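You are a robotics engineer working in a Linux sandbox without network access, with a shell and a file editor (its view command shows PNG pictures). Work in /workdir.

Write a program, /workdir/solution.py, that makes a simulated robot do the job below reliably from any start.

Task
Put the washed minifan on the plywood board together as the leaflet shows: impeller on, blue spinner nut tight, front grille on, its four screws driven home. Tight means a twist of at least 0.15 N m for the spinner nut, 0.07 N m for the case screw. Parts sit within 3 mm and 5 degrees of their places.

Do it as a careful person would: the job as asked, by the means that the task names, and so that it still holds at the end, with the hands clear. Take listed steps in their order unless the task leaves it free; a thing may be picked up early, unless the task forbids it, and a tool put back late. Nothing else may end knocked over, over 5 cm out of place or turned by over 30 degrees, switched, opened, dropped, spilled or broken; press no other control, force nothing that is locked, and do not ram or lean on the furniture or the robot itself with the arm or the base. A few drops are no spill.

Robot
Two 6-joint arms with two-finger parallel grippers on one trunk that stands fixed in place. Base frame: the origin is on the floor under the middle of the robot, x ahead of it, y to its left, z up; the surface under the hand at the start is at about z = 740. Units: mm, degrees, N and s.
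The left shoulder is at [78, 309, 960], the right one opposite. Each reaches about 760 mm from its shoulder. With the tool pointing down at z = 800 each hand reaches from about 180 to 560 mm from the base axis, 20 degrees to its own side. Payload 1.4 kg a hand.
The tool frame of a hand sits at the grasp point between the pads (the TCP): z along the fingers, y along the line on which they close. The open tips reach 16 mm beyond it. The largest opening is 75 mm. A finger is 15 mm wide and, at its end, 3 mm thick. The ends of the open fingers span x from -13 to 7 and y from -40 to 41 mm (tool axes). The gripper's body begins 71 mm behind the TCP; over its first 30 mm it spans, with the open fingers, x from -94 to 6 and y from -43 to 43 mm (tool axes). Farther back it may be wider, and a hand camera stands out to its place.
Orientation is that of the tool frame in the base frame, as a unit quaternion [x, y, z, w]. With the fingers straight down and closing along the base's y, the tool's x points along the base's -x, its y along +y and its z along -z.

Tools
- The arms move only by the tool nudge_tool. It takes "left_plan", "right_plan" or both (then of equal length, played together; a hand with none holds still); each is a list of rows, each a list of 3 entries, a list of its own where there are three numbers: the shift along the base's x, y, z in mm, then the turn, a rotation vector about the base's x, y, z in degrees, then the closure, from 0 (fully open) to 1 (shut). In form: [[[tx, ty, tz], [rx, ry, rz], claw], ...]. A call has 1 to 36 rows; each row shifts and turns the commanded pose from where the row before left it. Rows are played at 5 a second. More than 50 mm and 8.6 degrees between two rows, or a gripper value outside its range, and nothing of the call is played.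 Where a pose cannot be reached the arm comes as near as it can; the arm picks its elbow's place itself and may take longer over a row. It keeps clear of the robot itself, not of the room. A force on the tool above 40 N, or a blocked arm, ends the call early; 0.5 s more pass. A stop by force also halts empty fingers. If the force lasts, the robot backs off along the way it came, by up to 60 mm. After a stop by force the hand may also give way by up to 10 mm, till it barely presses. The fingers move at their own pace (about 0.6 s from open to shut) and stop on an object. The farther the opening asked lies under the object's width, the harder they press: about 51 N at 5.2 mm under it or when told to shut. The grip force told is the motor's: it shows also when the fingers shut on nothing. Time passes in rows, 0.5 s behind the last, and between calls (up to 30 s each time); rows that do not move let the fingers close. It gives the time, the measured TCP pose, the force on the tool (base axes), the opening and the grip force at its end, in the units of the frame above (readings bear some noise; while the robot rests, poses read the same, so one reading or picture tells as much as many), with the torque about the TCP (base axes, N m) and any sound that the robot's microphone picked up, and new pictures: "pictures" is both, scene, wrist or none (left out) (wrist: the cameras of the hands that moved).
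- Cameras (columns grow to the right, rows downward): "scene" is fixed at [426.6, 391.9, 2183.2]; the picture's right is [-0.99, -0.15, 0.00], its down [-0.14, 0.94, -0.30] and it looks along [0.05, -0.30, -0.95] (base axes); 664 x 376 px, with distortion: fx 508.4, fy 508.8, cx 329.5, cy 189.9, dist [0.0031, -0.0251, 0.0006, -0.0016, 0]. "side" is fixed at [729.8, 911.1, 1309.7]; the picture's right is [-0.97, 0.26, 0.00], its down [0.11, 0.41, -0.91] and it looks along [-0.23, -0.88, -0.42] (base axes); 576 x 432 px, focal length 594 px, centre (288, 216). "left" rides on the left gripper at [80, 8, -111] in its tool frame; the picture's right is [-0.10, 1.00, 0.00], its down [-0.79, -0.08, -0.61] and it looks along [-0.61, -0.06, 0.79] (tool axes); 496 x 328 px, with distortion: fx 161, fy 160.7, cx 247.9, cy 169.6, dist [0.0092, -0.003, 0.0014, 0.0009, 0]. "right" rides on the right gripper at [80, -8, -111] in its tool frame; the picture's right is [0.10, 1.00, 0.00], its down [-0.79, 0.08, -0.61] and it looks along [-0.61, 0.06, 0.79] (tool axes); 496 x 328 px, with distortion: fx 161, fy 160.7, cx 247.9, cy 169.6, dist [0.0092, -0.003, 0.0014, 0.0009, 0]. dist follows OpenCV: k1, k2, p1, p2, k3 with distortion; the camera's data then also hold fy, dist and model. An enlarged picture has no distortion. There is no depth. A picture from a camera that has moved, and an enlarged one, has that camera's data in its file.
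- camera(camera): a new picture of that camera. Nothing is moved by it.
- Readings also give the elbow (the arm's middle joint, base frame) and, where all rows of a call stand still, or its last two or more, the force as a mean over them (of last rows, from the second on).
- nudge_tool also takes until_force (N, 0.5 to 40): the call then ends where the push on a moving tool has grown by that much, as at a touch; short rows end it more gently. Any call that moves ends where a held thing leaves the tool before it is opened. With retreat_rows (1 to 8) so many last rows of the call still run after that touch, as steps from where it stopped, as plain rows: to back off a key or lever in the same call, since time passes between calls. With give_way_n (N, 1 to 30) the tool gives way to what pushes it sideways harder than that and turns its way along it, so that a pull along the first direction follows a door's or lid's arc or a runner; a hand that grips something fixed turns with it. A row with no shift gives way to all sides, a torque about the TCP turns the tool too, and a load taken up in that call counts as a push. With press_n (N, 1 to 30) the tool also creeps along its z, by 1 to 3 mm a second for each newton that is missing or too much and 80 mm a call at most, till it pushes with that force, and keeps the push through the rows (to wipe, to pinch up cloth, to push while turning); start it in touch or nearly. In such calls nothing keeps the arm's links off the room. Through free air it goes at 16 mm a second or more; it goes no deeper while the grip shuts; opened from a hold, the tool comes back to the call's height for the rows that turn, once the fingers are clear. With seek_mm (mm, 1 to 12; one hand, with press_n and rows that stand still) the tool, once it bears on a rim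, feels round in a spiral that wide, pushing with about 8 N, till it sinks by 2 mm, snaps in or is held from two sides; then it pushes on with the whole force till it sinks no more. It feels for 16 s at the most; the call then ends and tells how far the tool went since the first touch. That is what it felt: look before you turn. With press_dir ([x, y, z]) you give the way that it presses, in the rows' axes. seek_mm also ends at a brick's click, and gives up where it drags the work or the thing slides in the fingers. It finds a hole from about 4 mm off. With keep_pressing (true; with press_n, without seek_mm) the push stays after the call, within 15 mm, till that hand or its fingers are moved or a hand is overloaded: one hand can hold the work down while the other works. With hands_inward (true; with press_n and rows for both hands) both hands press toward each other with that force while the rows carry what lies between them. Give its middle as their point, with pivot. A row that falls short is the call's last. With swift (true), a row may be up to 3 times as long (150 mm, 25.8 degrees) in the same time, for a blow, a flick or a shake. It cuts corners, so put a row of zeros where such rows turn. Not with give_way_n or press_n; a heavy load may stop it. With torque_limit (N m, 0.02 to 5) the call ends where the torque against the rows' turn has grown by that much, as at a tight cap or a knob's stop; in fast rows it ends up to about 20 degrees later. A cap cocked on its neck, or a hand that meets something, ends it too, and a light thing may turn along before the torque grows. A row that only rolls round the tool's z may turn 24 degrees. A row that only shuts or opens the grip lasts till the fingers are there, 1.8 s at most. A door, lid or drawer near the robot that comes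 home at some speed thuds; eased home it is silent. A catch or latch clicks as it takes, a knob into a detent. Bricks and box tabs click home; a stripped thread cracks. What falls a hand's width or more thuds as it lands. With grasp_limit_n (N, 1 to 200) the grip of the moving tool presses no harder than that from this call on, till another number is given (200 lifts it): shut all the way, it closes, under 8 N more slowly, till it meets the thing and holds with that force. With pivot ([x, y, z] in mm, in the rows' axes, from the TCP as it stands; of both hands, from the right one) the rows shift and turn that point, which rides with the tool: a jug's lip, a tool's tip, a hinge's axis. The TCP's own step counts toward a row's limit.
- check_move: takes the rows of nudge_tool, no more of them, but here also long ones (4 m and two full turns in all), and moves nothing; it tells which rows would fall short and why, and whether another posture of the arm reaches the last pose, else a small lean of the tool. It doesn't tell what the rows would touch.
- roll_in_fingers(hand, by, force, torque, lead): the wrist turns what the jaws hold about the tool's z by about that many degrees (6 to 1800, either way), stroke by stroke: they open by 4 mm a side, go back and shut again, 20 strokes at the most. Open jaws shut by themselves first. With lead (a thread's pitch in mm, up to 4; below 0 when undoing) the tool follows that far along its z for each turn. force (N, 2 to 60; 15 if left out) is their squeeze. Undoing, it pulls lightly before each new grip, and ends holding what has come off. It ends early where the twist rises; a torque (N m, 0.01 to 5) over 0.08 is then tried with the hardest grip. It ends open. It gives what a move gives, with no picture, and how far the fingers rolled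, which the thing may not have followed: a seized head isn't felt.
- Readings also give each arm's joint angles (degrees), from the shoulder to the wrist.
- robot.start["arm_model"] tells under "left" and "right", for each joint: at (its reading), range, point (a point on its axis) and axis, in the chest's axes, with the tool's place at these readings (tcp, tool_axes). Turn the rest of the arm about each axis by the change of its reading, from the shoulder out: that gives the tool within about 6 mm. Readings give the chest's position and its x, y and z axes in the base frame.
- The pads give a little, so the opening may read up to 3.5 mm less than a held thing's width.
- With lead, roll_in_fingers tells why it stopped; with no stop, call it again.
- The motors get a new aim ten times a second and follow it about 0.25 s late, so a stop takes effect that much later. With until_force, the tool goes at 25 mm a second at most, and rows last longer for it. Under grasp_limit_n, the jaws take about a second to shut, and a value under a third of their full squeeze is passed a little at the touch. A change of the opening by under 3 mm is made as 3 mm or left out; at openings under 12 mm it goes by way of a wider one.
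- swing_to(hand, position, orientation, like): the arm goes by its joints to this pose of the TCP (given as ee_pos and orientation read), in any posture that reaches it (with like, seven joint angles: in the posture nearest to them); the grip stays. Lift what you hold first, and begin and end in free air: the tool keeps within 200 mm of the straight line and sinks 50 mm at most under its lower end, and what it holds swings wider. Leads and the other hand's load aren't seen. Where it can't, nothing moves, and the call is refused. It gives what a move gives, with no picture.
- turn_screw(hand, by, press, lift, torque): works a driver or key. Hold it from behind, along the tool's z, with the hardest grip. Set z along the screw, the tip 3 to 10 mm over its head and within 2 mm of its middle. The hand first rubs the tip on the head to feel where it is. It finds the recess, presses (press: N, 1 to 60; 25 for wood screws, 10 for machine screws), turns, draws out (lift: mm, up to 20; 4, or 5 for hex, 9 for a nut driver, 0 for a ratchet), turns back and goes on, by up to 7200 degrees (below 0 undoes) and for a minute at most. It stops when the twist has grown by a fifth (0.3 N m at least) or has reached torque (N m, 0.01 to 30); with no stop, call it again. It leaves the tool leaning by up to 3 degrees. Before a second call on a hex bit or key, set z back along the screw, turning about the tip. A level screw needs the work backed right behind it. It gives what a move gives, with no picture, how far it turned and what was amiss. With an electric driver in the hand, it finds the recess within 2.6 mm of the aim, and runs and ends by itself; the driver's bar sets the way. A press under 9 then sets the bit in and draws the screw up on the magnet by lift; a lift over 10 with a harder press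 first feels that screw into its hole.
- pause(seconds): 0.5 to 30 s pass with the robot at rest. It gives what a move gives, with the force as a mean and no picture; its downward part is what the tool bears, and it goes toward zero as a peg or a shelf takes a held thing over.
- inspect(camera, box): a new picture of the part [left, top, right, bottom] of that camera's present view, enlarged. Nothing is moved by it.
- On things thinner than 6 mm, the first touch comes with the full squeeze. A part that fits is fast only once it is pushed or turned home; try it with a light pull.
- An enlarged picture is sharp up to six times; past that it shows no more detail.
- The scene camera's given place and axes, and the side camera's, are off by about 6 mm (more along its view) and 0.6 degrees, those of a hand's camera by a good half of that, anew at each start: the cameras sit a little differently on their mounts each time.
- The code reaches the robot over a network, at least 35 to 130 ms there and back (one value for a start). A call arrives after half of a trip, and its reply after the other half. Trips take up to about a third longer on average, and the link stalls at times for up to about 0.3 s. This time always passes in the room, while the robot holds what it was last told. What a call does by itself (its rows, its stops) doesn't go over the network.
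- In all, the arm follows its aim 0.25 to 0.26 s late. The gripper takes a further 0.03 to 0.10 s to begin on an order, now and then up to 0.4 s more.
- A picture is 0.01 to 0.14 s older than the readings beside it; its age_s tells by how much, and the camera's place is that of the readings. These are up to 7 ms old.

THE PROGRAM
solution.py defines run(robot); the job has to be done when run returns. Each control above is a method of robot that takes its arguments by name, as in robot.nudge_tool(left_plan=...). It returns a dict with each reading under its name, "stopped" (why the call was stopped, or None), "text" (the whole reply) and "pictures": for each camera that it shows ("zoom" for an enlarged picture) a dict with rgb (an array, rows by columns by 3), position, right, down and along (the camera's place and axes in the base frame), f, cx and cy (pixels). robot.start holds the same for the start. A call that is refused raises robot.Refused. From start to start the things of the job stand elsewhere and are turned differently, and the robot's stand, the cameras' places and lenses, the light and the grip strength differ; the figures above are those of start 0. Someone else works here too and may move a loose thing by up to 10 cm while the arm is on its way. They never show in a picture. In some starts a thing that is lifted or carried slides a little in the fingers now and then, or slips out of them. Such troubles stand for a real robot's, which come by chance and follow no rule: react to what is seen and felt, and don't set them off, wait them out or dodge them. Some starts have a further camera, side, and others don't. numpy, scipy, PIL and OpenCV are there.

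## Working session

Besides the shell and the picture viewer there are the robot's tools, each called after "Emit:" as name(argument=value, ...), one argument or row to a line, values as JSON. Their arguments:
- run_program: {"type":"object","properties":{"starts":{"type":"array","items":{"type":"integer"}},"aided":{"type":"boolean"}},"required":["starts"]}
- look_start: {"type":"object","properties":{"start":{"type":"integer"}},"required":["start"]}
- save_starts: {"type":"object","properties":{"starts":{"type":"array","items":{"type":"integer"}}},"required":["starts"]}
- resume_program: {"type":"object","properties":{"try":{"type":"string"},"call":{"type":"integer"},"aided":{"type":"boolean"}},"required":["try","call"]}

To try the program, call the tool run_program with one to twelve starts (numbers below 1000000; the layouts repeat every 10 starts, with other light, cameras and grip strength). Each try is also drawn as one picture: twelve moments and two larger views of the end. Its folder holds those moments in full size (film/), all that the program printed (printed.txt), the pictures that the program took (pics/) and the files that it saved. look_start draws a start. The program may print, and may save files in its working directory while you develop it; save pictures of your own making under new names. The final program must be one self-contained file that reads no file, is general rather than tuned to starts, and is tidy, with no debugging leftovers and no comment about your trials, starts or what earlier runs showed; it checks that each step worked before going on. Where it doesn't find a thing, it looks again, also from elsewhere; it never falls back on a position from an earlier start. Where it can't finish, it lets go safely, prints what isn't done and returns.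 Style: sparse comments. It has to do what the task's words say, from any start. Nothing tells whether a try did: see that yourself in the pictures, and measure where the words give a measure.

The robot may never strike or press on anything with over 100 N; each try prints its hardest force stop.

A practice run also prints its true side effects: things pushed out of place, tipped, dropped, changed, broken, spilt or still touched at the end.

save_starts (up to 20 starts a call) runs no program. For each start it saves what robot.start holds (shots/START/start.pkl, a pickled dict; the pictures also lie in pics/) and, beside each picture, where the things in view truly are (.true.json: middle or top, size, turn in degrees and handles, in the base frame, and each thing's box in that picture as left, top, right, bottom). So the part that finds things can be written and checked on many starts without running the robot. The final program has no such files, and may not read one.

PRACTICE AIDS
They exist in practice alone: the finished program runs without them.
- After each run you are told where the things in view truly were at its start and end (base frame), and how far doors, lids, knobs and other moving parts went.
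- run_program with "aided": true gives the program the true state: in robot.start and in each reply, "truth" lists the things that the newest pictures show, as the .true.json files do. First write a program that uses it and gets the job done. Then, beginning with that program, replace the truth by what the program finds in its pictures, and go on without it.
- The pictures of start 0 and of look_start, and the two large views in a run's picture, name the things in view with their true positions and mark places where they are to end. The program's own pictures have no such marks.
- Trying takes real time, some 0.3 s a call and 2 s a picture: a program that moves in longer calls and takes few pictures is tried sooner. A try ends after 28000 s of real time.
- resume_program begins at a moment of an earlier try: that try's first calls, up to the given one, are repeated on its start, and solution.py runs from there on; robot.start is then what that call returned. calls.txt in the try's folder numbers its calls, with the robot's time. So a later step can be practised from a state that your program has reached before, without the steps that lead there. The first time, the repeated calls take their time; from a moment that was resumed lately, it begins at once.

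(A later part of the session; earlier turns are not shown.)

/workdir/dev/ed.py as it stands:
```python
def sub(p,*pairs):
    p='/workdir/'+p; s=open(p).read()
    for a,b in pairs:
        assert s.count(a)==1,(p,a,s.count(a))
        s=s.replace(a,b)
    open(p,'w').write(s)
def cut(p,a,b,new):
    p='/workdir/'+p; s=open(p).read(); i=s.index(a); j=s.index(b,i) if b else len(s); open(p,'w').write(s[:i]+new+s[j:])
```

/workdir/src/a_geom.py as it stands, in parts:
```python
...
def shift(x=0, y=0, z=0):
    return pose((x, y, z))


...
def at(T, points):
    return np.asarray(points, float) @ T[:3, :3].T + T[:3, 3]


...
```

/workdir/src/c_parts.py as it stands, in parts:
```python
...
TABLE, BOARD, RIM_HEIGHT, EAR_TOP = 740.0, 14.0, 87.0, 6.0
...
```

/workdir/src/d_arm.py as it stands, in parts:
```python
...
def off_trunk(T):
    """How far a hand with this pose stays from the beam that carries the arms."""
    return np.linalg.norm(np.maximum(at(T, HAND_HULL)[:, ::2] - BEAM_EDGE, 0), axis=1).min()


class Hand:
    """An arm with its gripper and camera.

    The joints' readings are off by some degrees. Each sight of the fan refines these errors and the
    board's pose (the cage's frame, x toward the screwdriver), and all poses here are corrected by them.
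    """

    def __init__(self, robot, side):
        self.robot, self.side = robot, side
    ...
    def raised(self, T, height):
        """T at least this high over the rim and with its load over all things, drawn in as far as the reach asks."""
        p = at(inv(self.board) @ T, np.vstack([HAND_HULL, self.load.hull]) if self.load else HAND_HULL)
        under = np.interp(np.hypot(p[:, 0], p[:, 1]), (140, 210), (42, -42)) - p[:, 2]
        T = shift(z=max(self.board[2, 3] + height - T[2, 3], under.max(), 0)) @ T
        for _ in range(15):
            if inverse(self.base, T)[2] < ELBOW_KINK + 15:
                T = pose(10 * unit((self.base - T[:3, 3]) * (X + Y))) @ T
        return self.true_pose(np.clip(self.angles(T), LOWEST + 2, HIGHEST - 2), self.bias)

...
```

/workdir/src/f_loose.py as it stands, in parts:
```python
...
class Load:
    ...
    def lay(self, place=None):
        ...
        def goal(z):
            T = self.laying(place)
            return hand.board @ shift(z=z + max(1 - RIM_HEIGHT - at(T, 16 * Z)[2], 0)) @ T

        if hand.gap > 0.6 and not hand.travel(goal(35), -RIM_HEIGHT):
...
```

```bash
cd /workdir; export OMP_NUM_THREADS=1; (timeout 400 python3 dev/mock.py "range(5,6)" "slip=.2,catch=.05,blind=.02,verbose=True" 2>&1 | grep -v " fit \|spinner" | tail -16) > /tmp/a.txt & (timeout 400 python3 dev/mock.py "range(6,7)" "slip=.2,catch=.05,blind=.02,verbose=True" 2>&1 | grep -v " fit \|spinner" | tail -14) > /tmp/b.txt; wait; cut -c1-200 /tmp/a.txt /tmp/b.txt
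```

```text
t700   t700 released screw hole [76.1 76.1 -4.2]
t768   t768 grasped screw [ 4.9  0.4 13.7]
t794   t794 released screw hole [ 76.1 -76.1  -4.2]
t832   t832 grasped screwdriver [0.2 0.1 3.1]
t841   t841 released screwdriver None [275.  101.9 -80. ]
t862   t862 grasped screwdriver [-0.3 -0.2  2.9]
screws driven home 2136; left hand empty 2136; left hand clear 2137; t2142    !! short right trunk [ 146.9 -196.9  826.9] ['run', 'succeeds', 'empty', 'lay', 'travel']
t2144    !! short right trunk [ 146.9 -196.9  832.6] ['run', 'succeeds', 'empty', 'lay', 'travel']
t2147    !! short right trunk [ 146.9 -196.9  892.6] ['run', 'succeeds', 'empty', 'lay', 'travel']
t2148 Not done: right hand empty (the right arm was stopped on its way: out of reach).
t2149    !! released in the air screwdriver [232.8  38.4  74.2]
t2149   t2149 released screwdriver None [233.9 140.3 -80. ]
t2169   t2169 grasped screwdriver [0.3 0.2 3.1]
t2179   t2179 released screwdriver None [325.  91. -80.]
screwdriver back 2217; right hand clear 2220; 
  sim 2220 s, 1667 calls, 453 pics, cpu 43 board [-0.1 -0.   0.   0.   0.   0.1] driver [-0.  -0.1 -0.3] [-41.0, -11.0, 0.0, -80.0, -8.5, -8.5, -8.5, -8.5]
t303   t303 grasped grille [ 4.  -0.  16.6]
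t314   t314 released grille fan [0. 0. 0.]
grille on 324; t339   t339 grasped screw [ 5.2 -0.2 16.9]
t359   t359 released screw hole [-76.1  76.1  -4.2]
t376   t376 grasped screw [ 3.6 -0.1 17.3]
t393   t393 released screw hole [-76.1 -76.1  -4.2]
t408   t408 grasped screw [ 3.6 -0.2 17.3]
t414   t414 fell screw None [ 85.7  28.5 -84.6]
t462   t462 grasped screw [ 3.5 -0.2 17.3]
t481   t481 released screw hole [76.1 76.1 -4.2]
t1202 Not done: screws in (1 of the screws could not be stood in the holes).
t1202 Not done: screws driven home.
left hand empty 1202; left hand clear 1204; right hand empty 1204; board back 1230; screwdriver back 1230; right hand clear 1235; 
  sim 1235 s, 1384 calls, 751 pics, cpu 40 board [-1.5  1.2  0.   0.   0.  -0.1] driver [-0.  -1.5 -0.8] [-41.0, -11.0, 0.0, -80.0, -84.6, -4.2, -4.2, -4.2]
```

```bash
cd /workdir; python3 - <<'EOF'
exec(open('dev/ed.py').read())
sub('src/d_arm.py',('''class Hand:''','''def kept_off_trunk(T):
    return shift(x=max(24 - off_trunk(T), 0)) @ T


class Hand:'''),
('''        T = shift(z=max(self.board[2, 3] + height - T[2, 3], under.max(), 0)) @ T
''','''        T = kept_off_trunk(shift(z=max(self.board[2, 3] + height - T[2, 3], under.max(), 0)) @ T)
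'''))
sub('src/f_loose.py',('''            return hand.board @ shift(z=z + max(1 - RIM_HEIGHT - at(T, 16 * Z)[2], 0)) @ T
''','''            return kept_off_trunk(hand.board @ shift(z=z + max(1 - RIM_HEIGHT - at(T, 16 * Z)[2], 0)) @ T)
'''))
EOF
export OMP_NUM_THREADS=1; (timeout 560 python3 dev/mock.py "[5,0,1,8,10,11,14,15,18]" "slip=.2,catch=.05,blind=.02" 2>&1 ) > /tmp/a.txt & (timeout 560 python3 dev/mock.py "[2,7,9,12,13,16,17,19,20,25]" "slip=.1,catch=.05,blind=.02" 2>&1) > /tmp/b.txt; wait; cat /tmp/a.txt /tmp/b.txt | grep -oE "== start.*|!!.*|Not done.*|sim .*|Error.*" | cut -c1-200
```

```text
== start 5
Not done: screws in (1 of the screws could not be stood in the holes).
Not done: screws driven home.
sim 1592 s, 1720 calls, 903 pics, cpu 43 board [-0.1  0.   0.   0.   0.   0.1] driver [-0.  -0.1 -0.4] [-41.0, -11.0, 0.0, -80.0, 18.3, -4.2, -4.2, -4.2]
== start 0
sim 2022 s, 1438 calls, 322 pics, cpu 36 board [-1.8  0.5  0.   0.   0.  -0. ] driver [-0.  -1.8 -0.4] [-41.0, -11.0, 0.0, -80.0, -8.5, -8.5, -8.5, -8.5]
== start 1
sim 1996 s, 1412 calls, 310 pics, cpu 35 board [-0.1 -0.   0.   0.   0.   0.1] driver [-0.  -0.4 -0.5] [-41.0, -11.0, 0.0, -80.0, -8.5, -8.5, -8.5, -8.5]
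== start 8
Not done: impeller on (the impeller lies out of reach).
Not done: spinner nut tight.
Not done: grille on.
Not done: screws in.
Not done: screws driven home.
sim 106 s, 85 calls, 18 pics, cpu 7 board [-1.7  1.   0.   0.   0.  -0. ] driver [-0.  -1.7 -1. ] [-87.0, -87.0, -80.3, -80.0, -76.9, -76.9, -76.9, -76.9]
== start 10
Not done: screws driven home (the screwdriver lies out of reach).
Not done: screwdriver back (the screwdriver lies out of reach).
sim 930 s, 792 calls, 272 pics, cpu 25 board [-1.9  0.5  0.   0.   0.  -0. ] driver [  -0.  -147.2   -0.7] [-41.0, -11.0, 0.0, -80.0, -4.2, -4.2, -4.2, -4.2]
== start 11
sim 2011 s, 1410 calls, 318 pics, cpu 35 board [-0.1 -0.   0.   0.   0.   0.1] driver [-0.  -0.3 -0.5] [-41.0, -11.0, 0.0, -80.0, -8.5, -8.5, -8.5, -8.5]
== start 14
sim 1951 s, 1379 calls, 306 pics, cpu 33 board [-0.1 -0.   0.   0.   0.   0.1] driver [-0.  -0.1 -0.4] [-41.0, -11.0, 0.0, -80.0, -8.5, -8.5, -8.5, -8.5]
== start 15
sim 2140 s, 1565 calls, 402 pics, cpu 38 board [-0.1 -0.1  0.   0.   0.   0.1] driver [-0.  -0.1 -0.3] [-41.0, -11.0, 0.0, -80.0, -8.5, -8.5, -8.5, -8.5]
== start 18
sim 1921 s, 1365 calls, 306 pics, cpu 33 board [-1.7  1.   0.   0.   0.  -0. ] driver [-0.  -1.7 -1. ] [-41.0, -11.0, 0.0, -80.0, -8.5, -8.5, -8.5, -8.5]
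== start 2
sim 1978 s, 1398 calls, 315 pics, cpu 35 board [-0.   0.1  0.   0.   0.  -0.1] driver [ 0.  -0.   0.3] [-41.0, -11.0, 0.0, -80.0, -8.5, -8.5, -8.5, -8.5]
== start 7
sim 2135 s, 1583 calls, 398 pics, cpu 44 board [-1.4  1.4  0.   0.   0.   0. ] driver [-0.1 -1.4 -1.4] [-41.0, -11.0, 0.0, -80.0, -8.5, -8.5, -8.5, -8.5]
== start 9
sim 1957 s, 1376 calls, 304 pics, cpu 34 board [-0.1  0.   0.   0.   0.  -0.1] driver [ 0.  -0.1  0.4] [-41.0, -11.0, 0.0, -80.0, -8.5, -8.5, -8.5, -8.5]
== start 12
Not done: screws in (1 of the screws could not be stood in the holes).
Not done: screws driven home.
sim 1232 s, 1372 calls, 743 pics, cpu 45 board [-0.2 -0.   0.   0.   0.  -0.1] driver [ 0.  -0.2  0.6] [-41.0, -11.0, 0.0, -80.0, -4.2, -87.0, -4.2, -4.2]
== start 13
sim 1987 s, 1408 calls, 317 pics, cpu 35 board [-1.4  1.   0.   0.   0.  -0. ] driver [-0.  -1.4 -1. ] [-41.0, -11.0, 0.0, -80.0, -8.5, -8.5, -8.5, -8.5]
== start 16
sim 1954 s, 1379 calls, 306 pics, cpu 34 board [-1.4  1.2  0.   0.   0.  -0. ] driver [-0.  -1.4 -1.1] [-41.0, -11.0, 0.0, -80.0, -8.5, -8.5, -8.5, -8.5]
== start 17
sim 1977 s, 1405 calls, 320 pics, cpu 35 board [-1.3  1.4  0.   0.   0.   0. ] driver [-0.1 -1.3 -1.5] [-41.0, -11.0, 0.0, -80.0, -8.5, -8.5, -8.5, -8.5]
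== start 19
sim 2124 s, 1552 calls, 386 pics, cpu 41 board [-0.1  0.   0.   0.   0.  -0.1] driver [ 0.  -0.1  0.4] [-41.0, -11.0, 0.0, -80.0, -8.5, -8.5, -8.5, -8.5]
== start 20
sim 1953 s, 1385 calls, 310 pics, cpu 35 board [-1.9  0.5  0.   0.   0.  -0. ] driver [-0.  -1.9 -0.3] [-41.0, -11.0, 0.0, -80.0, -8.5, -8.5, -8.5, -8.5]
== start 25
Not done: screws driven home (the screwdriver lies out of reach).
Not done: screwdriver back (the screwdriver lies out of reach).
sim 606 s, 443 calls, 96 pics, cpu 15 board [-0.1 -0.   0.   0.   0.   0.1] driver [   2.5 -158.3   56.9] [-41.0, -11.0, 0.0, -80.0, -4.2, -4.2, -4.2, -4.2]
```

```bash
cd /workdir; export OMP_NUM_THREADS=1; (timeout 560 python3 dev/mock.py "[8,10]" "slip=.2,catch=.05,blind=.02,verbose=True" 2>&1 ) > /tmp/a.txt & (timeout 560 python3 dev/mock.py "[25]" "slip=.1,catch=.05,blind=.02,verbose=True" 2>&1;  python3 dev/mock.py "[5]" "slip=.2,catch=.05,blind=.02,verbose=True" > /tmp/c.txt 2>&1) > /tmp/b.txt; wait; cat /tmp/a.txt /tmp/b.txt | grep -E "== start|impeller|screwdriver" | grep -v " fit " | cut -c1-160; grep -E "screw" /tmp/c.txt | grep -v " fit " | tail -14 | cut -c1-120
```

```text
== start 8
board in reach 41; t56   t56 grasped impeller [ 2.4  0.1 16.7]
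t62   t62 fell impeller None [-137.4 -116.3  -87. ]
t75 Not done: impeller on (the impeller lies out of reach).
left hand empty 75; left hand clear 77; right hand empty 77; board back 101; screwdriver back 101; right hand clear 106; 
== start 10
board in reach 44; t58   t58 grasped impeller [ 2.1  0.3 16.3]
t74   t74 released impeller fan [  0.   0. -41.]
impeller on 83; t114   t114 grasped spinner nut [ 5.8  0.  15.7]
t843   t843 grasped screwdriver [0.3 0.4 3.1]
t854   t854 released screwdriver None [340.4 138.1 -80. ]
t875   t875 grasped screwdriver [-0.9 -0.2  2.7]
t881   t881 fell screwdriver None [159.9  89.2 -80. ]
t892 Not done: screws driven home (the screwdriver lies out of reach).
t926 Not done: screwdriver back (the screwdriver lies out of reach).
== start 25
board in reach 45; t59   t59 grasped impeller [ 2.1  0.2 16.3]
t75   t75 released impeller fan [  0.   0. -41.]
impeller on 84; t115   t115 grasped spinner nut [ 5.4  0.  16. ]
t518   t518 grasped screwdriver [0.1 0.  3. ]
t528   t528 released screwdriver None [275.  101.9 -80. ]
t548   t548 grasped screwdriver [-0.1 -0.1  2.9]
t554   t554 fell screwdriver None [231.9  10.3 -80. ]
t565 Not done: screws driven home (the screwdriver lies out of reach).
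t601 Not done: screwdriver back (the screwdriver lies out of reach).
t631   t631 grasped screw [ 2.7  0.2 11.9]
t651   t651 released screw None [275.4 -22.6 -84.6]
t676   t676 grasped screw [ 6.9  0.1 14.4]
t676   t676 grasped screw [ 5.2  0.2 13.8]
t681   t681 fell screw None [120.6  35.8 -84.6]
t785   t785 grasped screw [ 2.5 -0.4 12.5]
t807   t807 released screw None [274.8 -23.5 -84.6]
t832   t832 grasped screw [ 5.2  0.2 13.8]
t834   t834 fell screw None [273.8 -27.  -87. ]
t861   t861 grasped screw [ 3.2  0.3 16.8]
t886   t886 released screw hole [76.1 76.1 -4.2]
t1562 Not done: screws in (1 of the screws could not be stood in the holes).
t1562 Not done: screws driven home.
left hand empty 1562; left hand clear 1563; right hand empty 1563; board back 1587; screwdriver back 1587; right hand cl
```

```bash
cd /workdir; wc -l src/*.py; ls; ls dev | head -100
```

```text
  103 src/a_geom.py
  290 src/b_vision.py
  198 src/c_parts.py
  290 src/d_arm.py
  206 src/e_board.py
  305 src/f_loose.py
  113 src/g_fan.py
  311 src/h_screws.py
  198 src/i_drive.py
   35 src/j_run.py
 2049 total
__pycache__
dev
old
pics
runs
shots
solution.py
src
start0
v
cover.py
cover2.py
crop.py
dm.py
e1.py
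e10.py
e11.py
e12.py
e13.py
e14.py
e15.py
e16.py
e17.py
e18.py
e19.py
e2.py
e20.py
e21.py
e22.py
e23.py
e24.py
e3.py
e30.py
e31.py
e32.py
e33.py
e4.py
e40.py
e41.py
e42.py
e43.py
e44.py
e5.py
e6.py
e7.py
e8.py
e9.py
ed.py
hooks.py
kin.py
lg.py
lib0.py
meas.py
mk.sh
mock.py
mock42.py
mock43.py
mont.py
names.py
pl.py
pm.py
prep.py
probe1.py
probe2.py
pv.py
rs.sh
sil.py
t1.py
t10.py
t100.py
t101.py
t102.py
t103.py
t104.py
t105.py
t106.py
t107.py
t11.py
t110.py
t111.py
t112.py
t113.py
t114.py
t115.py
t116.py
t117.py
t118.py
t119.py
t12.py
t120.py
t121.py
t122.py
t123.py
t124.py
t13.py
t14.py
t15.py
t16.py
t17.py
t18.py
t19.py
t2.py
t20.py
t21.py
t22.py
t23.py
t24.py
t3.py
t30.py
t31.py
```

```bash
cd /workdir; cat src/j_run.py src/i_drive.py
```

```text
# ---------------------------------------------------------------- the job

def restore_board(hand):
    """The screwdriver goes back first, unless its place is out of reach till the board is back."""
    with suppress(Failed):
        return_driver(hand)
    empty(hand)
    return_board(hand)


def run(robot):
    left, right = Hand(robot, "left"), Hand(robot, "right")
    work = [("board in reach", draw_board, left, right), ("impeller on", put_impeller, right),
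            ("spinner nut tight", put_nut, left), ("grille on", put_grille, left, right),
            ("screws in", put_screws, right, left), ("screws driven home", drive_screws, right, left)]
    clearing = [("left hand empty", empty, left), ("left hand clear", left.park), ("right hand empty", empty, right),
                ("board back", restore_board, right), ("screwdriver back", return_driver, right), ("right hand clear", right.park)]

    def succeeds(name, step, *hands):
        try:
            step(*hands)
        except (Failed, robot.Refused) as trouble:
            print(f"Not done: {name} ({trouble}).")
            return False
        print(f"Done: {name}.")
        return True

    while work and succeeds(*work.pop(0)):
        pass
    for name, *_ in work:
        print(f"Not done: {name}.")
    for step in clearing:
        succeeds(*step)


# ---------------------------------------------------------------- driving
# The wrist cannot stand over the long driver, so the hand holds it from the side and swings round the screw.

HOVER, SCREW_PITCH, PUSH, SCREW_TWIST = 4.5, 0.7, 10, 0.22
STEPS = np.array([-45, -15, 15, 45])
DRIVING_GRIP = lying_grip(DRIVER, 180, DRIVER_LEAN - 90)


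class Drive(Guided):
    """The screwdriver at work on one screw. Heights are the tip's over the head."""

    def __init__(self, hand, eye, hole, height):
        super().__init__(hand, eye, DRIVER, hole, height)
        self.leads, self.top = np.full(len(STEPS), -0.5), self.spot.copy()

    def sight_tip(self):
        """From where the eye is: its ray, the top of the screw's head and the driver's pose, in the fan's frame."""
        shot = self.eye.shot(at(self.seen, self.hole + 60 * Z), 60)
        for wider in (1, 3):
            doubt = carried(wider ** 2 * spread(4, 4, 3, 2, 2, 0.1), shift(z=-DRIVER_REACH))
            tip = Fit(shot, driver_tip, self.seen @ self.tip(), doubt, 18 * wider)
            if tip.score > 0.58:
                break
        shot.hide(at(tip.pose, [p + z * Z for p in circle(3.5) for z in (2, 40)]))
        top = Fit(shot, head_on_ear, self.seen @ pose(self.spot - SCREW * Z), spread(1.5, 1.5, 2, 0.5, 0.5, 0.1), 6)
        if top.score < 0.48 or tip.score < 0.55:
            return None
        top, tip, camera = (inv(self.seen) @ T for T in (top.pose, tip.pose, shot.camera))
        return unit(tip[:3, 3] - camera[:3, 3]), at(top, SCREW * Z), tip

    def aim(self):
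        """Measures from two sides how the driver stands over the screw, and where the top of its head is."""
        rays, tops, tips = zip(self.sight_from(FRONT_VIEWS), self.sight_from(SIDE_VIEWS))
        axis = unit(np.cross(*(np.cross(ray, T[:3, 2]) for ray, T in zip(rays, tips))))
        self.correct(rays, [T[:3, 3] - top for T, top in zip(tips, tops)], 20, axis * np.sign(axis[2]))
        self.top = crossing(rays, tops)

    def shifted(self):
        """Whether the driver has swung or slid so far in the fingers that it needs a new grip."""
        return (abs(offset(DRIVER.rest, DRIVING_GRIP(DRIVER.rest) @ self.held)[:3]) > (25, 25, 13)).any()

    def laying(self, place):
        """The wrist leans no farther than it did to take the driver, and the board swings that back in the fingers."""
        T = DRIVING_GRIP(place)
        T = pose(at(place, DRIVER.grip) - at(T @ self.held, DRIVER.grip)) @ T
        return min(T, super().laying(place), key=lambda T: T[2, 2])

    def descent(self):
        return [self.goal(HOVER + z, 45) for z in (5, 2, 0.5, 0)]

    def hover(self):
        """Brings the tip over the recess: the arm tells its height, and one picture the rest. False if that won't do."""
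        for _ in range(4):
            ray, top, tip = self.sight_tip() or self.sight_from(SIDE_VIEWS)
            if self.correct([ray], [tip[:3, 3] - top], (2, 1, 0.3)) > 3.5:
                break
            self.hand.catch_up(0.6)
            if norm(self.place()[:2]) < 1.4:
                return True
            self.hand.move(self.goal(HOVER + 5, 45), *self.descent())
        return False

    def pressed(self, T, share):
        return self.hand.pushing(T, self.held[:3, 3], -share * PUSH * Z)

    def seated(self, swing, share=1.0):
        lead = np.interp(swing, STEPS, self.leads) * unit(self.ahead(swing) - Z)
        return self.pressed(self.goal(-3 * share, swing, share * lead), share)

    def ease(self):
        """Learns from the tipping moment in the fingers how far to lead the tip, so that it is pushed straight down."""
        tipping = self.hand.moment @ self.hand.pose[:3, 1] + 0.03
        self.leads = np.clip(self.leads - 3 * tipping * (STEPS < self.swing() + 25), -7, 4)

    def land(self):
        """Sets the tip into the recess and presses on it. Returns how high it then stands."""
        self.hand.move(self.goal(2, 45), self.goal(0, 45), *(self.seated(45, share) for share in (0.1, 0.4, 1)))
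        return self.place()[2]

    def turn(self, end, **how):
        self.hand.move(*arc(8, self.swing(), end, self.seated), pace=(30, 8.5), **how)
        self.ease()

    def stroke(self):
        """A quarter turn in steps. True if the screw has come tight."""
        self.ease()
        for end in STEPS[-2::-1]:
            self.turn(end)
            if self.hand.twist > 0.13:
                return self.draw_tight(self.turn, SCREW_TWIST)
        return False

    def lift(self, *onward):
        """Draws the tip out of the recess and swings back."""
        swing, place = self.swing(), self.place()
        out = self.pressed(self.goal(0, swing, place), 0.4), self.goal(2, swing, place), self.goal(5, swing, place * (X + Y))
        self.hand.move(*out, *arc(19, swing - 1, 45, lambda a: self.goal(12, a)), *onward, pace=(50, 20), swift=True)

    def strokes(self, count):
        """Turns the screw on for as long as the tip lands as deep as before. True once it is tight."""
        self.hand.catch_up(1)
        self.hand.move(self.goal(12, 45), *self.descent(), grasp_limit_n=200)
        lowest, highest = -6.5, 1
        for left in reversed(range(count)):
            if not self.hover():
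                break
            z = self.land()
            landed = lowest < z < highest
            tight = landed and self.stroke()
            self.spot[2] = max(self.spot[2] - landed * SCREW_PITCH / 4, HEAD_HOME)
            if tight or not landed or not left:
                self.lift()
                return tight
            lowest, highest = z - 1.8, z + 1.3
            self.lift(*self.descent())
        self.hand.move(self.goal(12, 45))
        return False

    def idles(self):
        """Whether the screw has been turned and turned without going down."""
        return self.spot[2] <= HEAD_HOME and self.top[2] > HEAD_LOOSE - 0.5

    def run_down(self):
        """Drives the screw, with the driver measured anew every few strokes. True once it is tight and home."""
        self.hand.travel(self.goal(18, 45), -RIM_HEIGHT)
        self.aim()
        tight = 0
        for _ in range(14):
            tight = tight + 1 if self.strokes(8) else 0
            self.aim()
            if tight and self.top[2] < HEAD_HOME + 1.4 * tight:
                return True
            if tight > 1 or self.shifted() or self.idles():
                break
        return False


def move_driver(hand, seen, places):
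    """Moves the screwdriver to the first of the places to which a grip leads."""
    grips = [lying_grip(DRIVER, turn, lean) for lean in (0, 20, -10, 35, -20, 45) for turn in (0, 180)]
    grips = sorted((grip for grip in grips if comes_down(hand, grip(seen))), key=lambda grip: off_trunk(grip(seen)) < 30)
    for place in places if grips else ():
        for grip in (grip for grip in grips if comes_down(hand, grip(hand.board @ place))):
            if take(hand, DRIVER, seen, grip):
                hand.load.lay(place)
            return
    raise Failed("the screwdriver lies out of reach")


def fetch_driver(hand):
    """Takes the screwdriver firmly by the grip for driving, after laying it handier for that if need be."""
    for _ in range(6):
        seen = search(hand, DRIVER)
        if hand.room(DRIVING_GRIP(seen)) <= 5 or not comes_down(hand, DRIVING_GRIP(seen)):
            move_driver(hand, seen, free_places(hand, DRIVER, inv(hand.board) @ seen, DRIVING_GRIP))
        elif take(hand, DRIVER, seen, DRIVING_GRIP, 200):
            return
    raise Failed("the screwdriver could not be picked up")


def drive_screw(hand, eye, hole):
    """Drives one screw, with a new grip on the driver where the old one fails. A screw that does not bite is set anew."""
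    height = HEAD_LOOSE
    for _ in range(7):
        if not hand.load:
            fetch_driver(hand)
        hand.load = drive = Drive(hand, eye, hole, height)
        with suppress(Failed):
            if drive.run_down():
                return eye.park()
        eye.park()
        drive.lay()
        height = drive.spot[2]
        if drive.idles():
            height = HEAD_LOOSE
            reset_screw(hand, eye, hole, drive.top)
    raise Failed("a screw does not go home")


def drive_screws(hand, eye):
    for hole in HOLES[[2, 0, 3, 1]]:
        drive_screw(hand, eye, hole)


def return_driver(hand):
    """Lays the screwdriver where it was first taken from."""
    home = hand.homes.get(DRIVER.name)
    for _ in range(4):
        if home is None:
            return
        seen = search(hand, DRIVER)
        miss = inv(hand.board @ home) @ seen
        if norm(at(miss, DRIVER.middle) - DRIVER.middle) < 18 and between(miss[:3, 2], Z) < 12:
            return
        move_driver(hand, seen, [home])
    raise Failed("the screwdriver is not back in its place")
```

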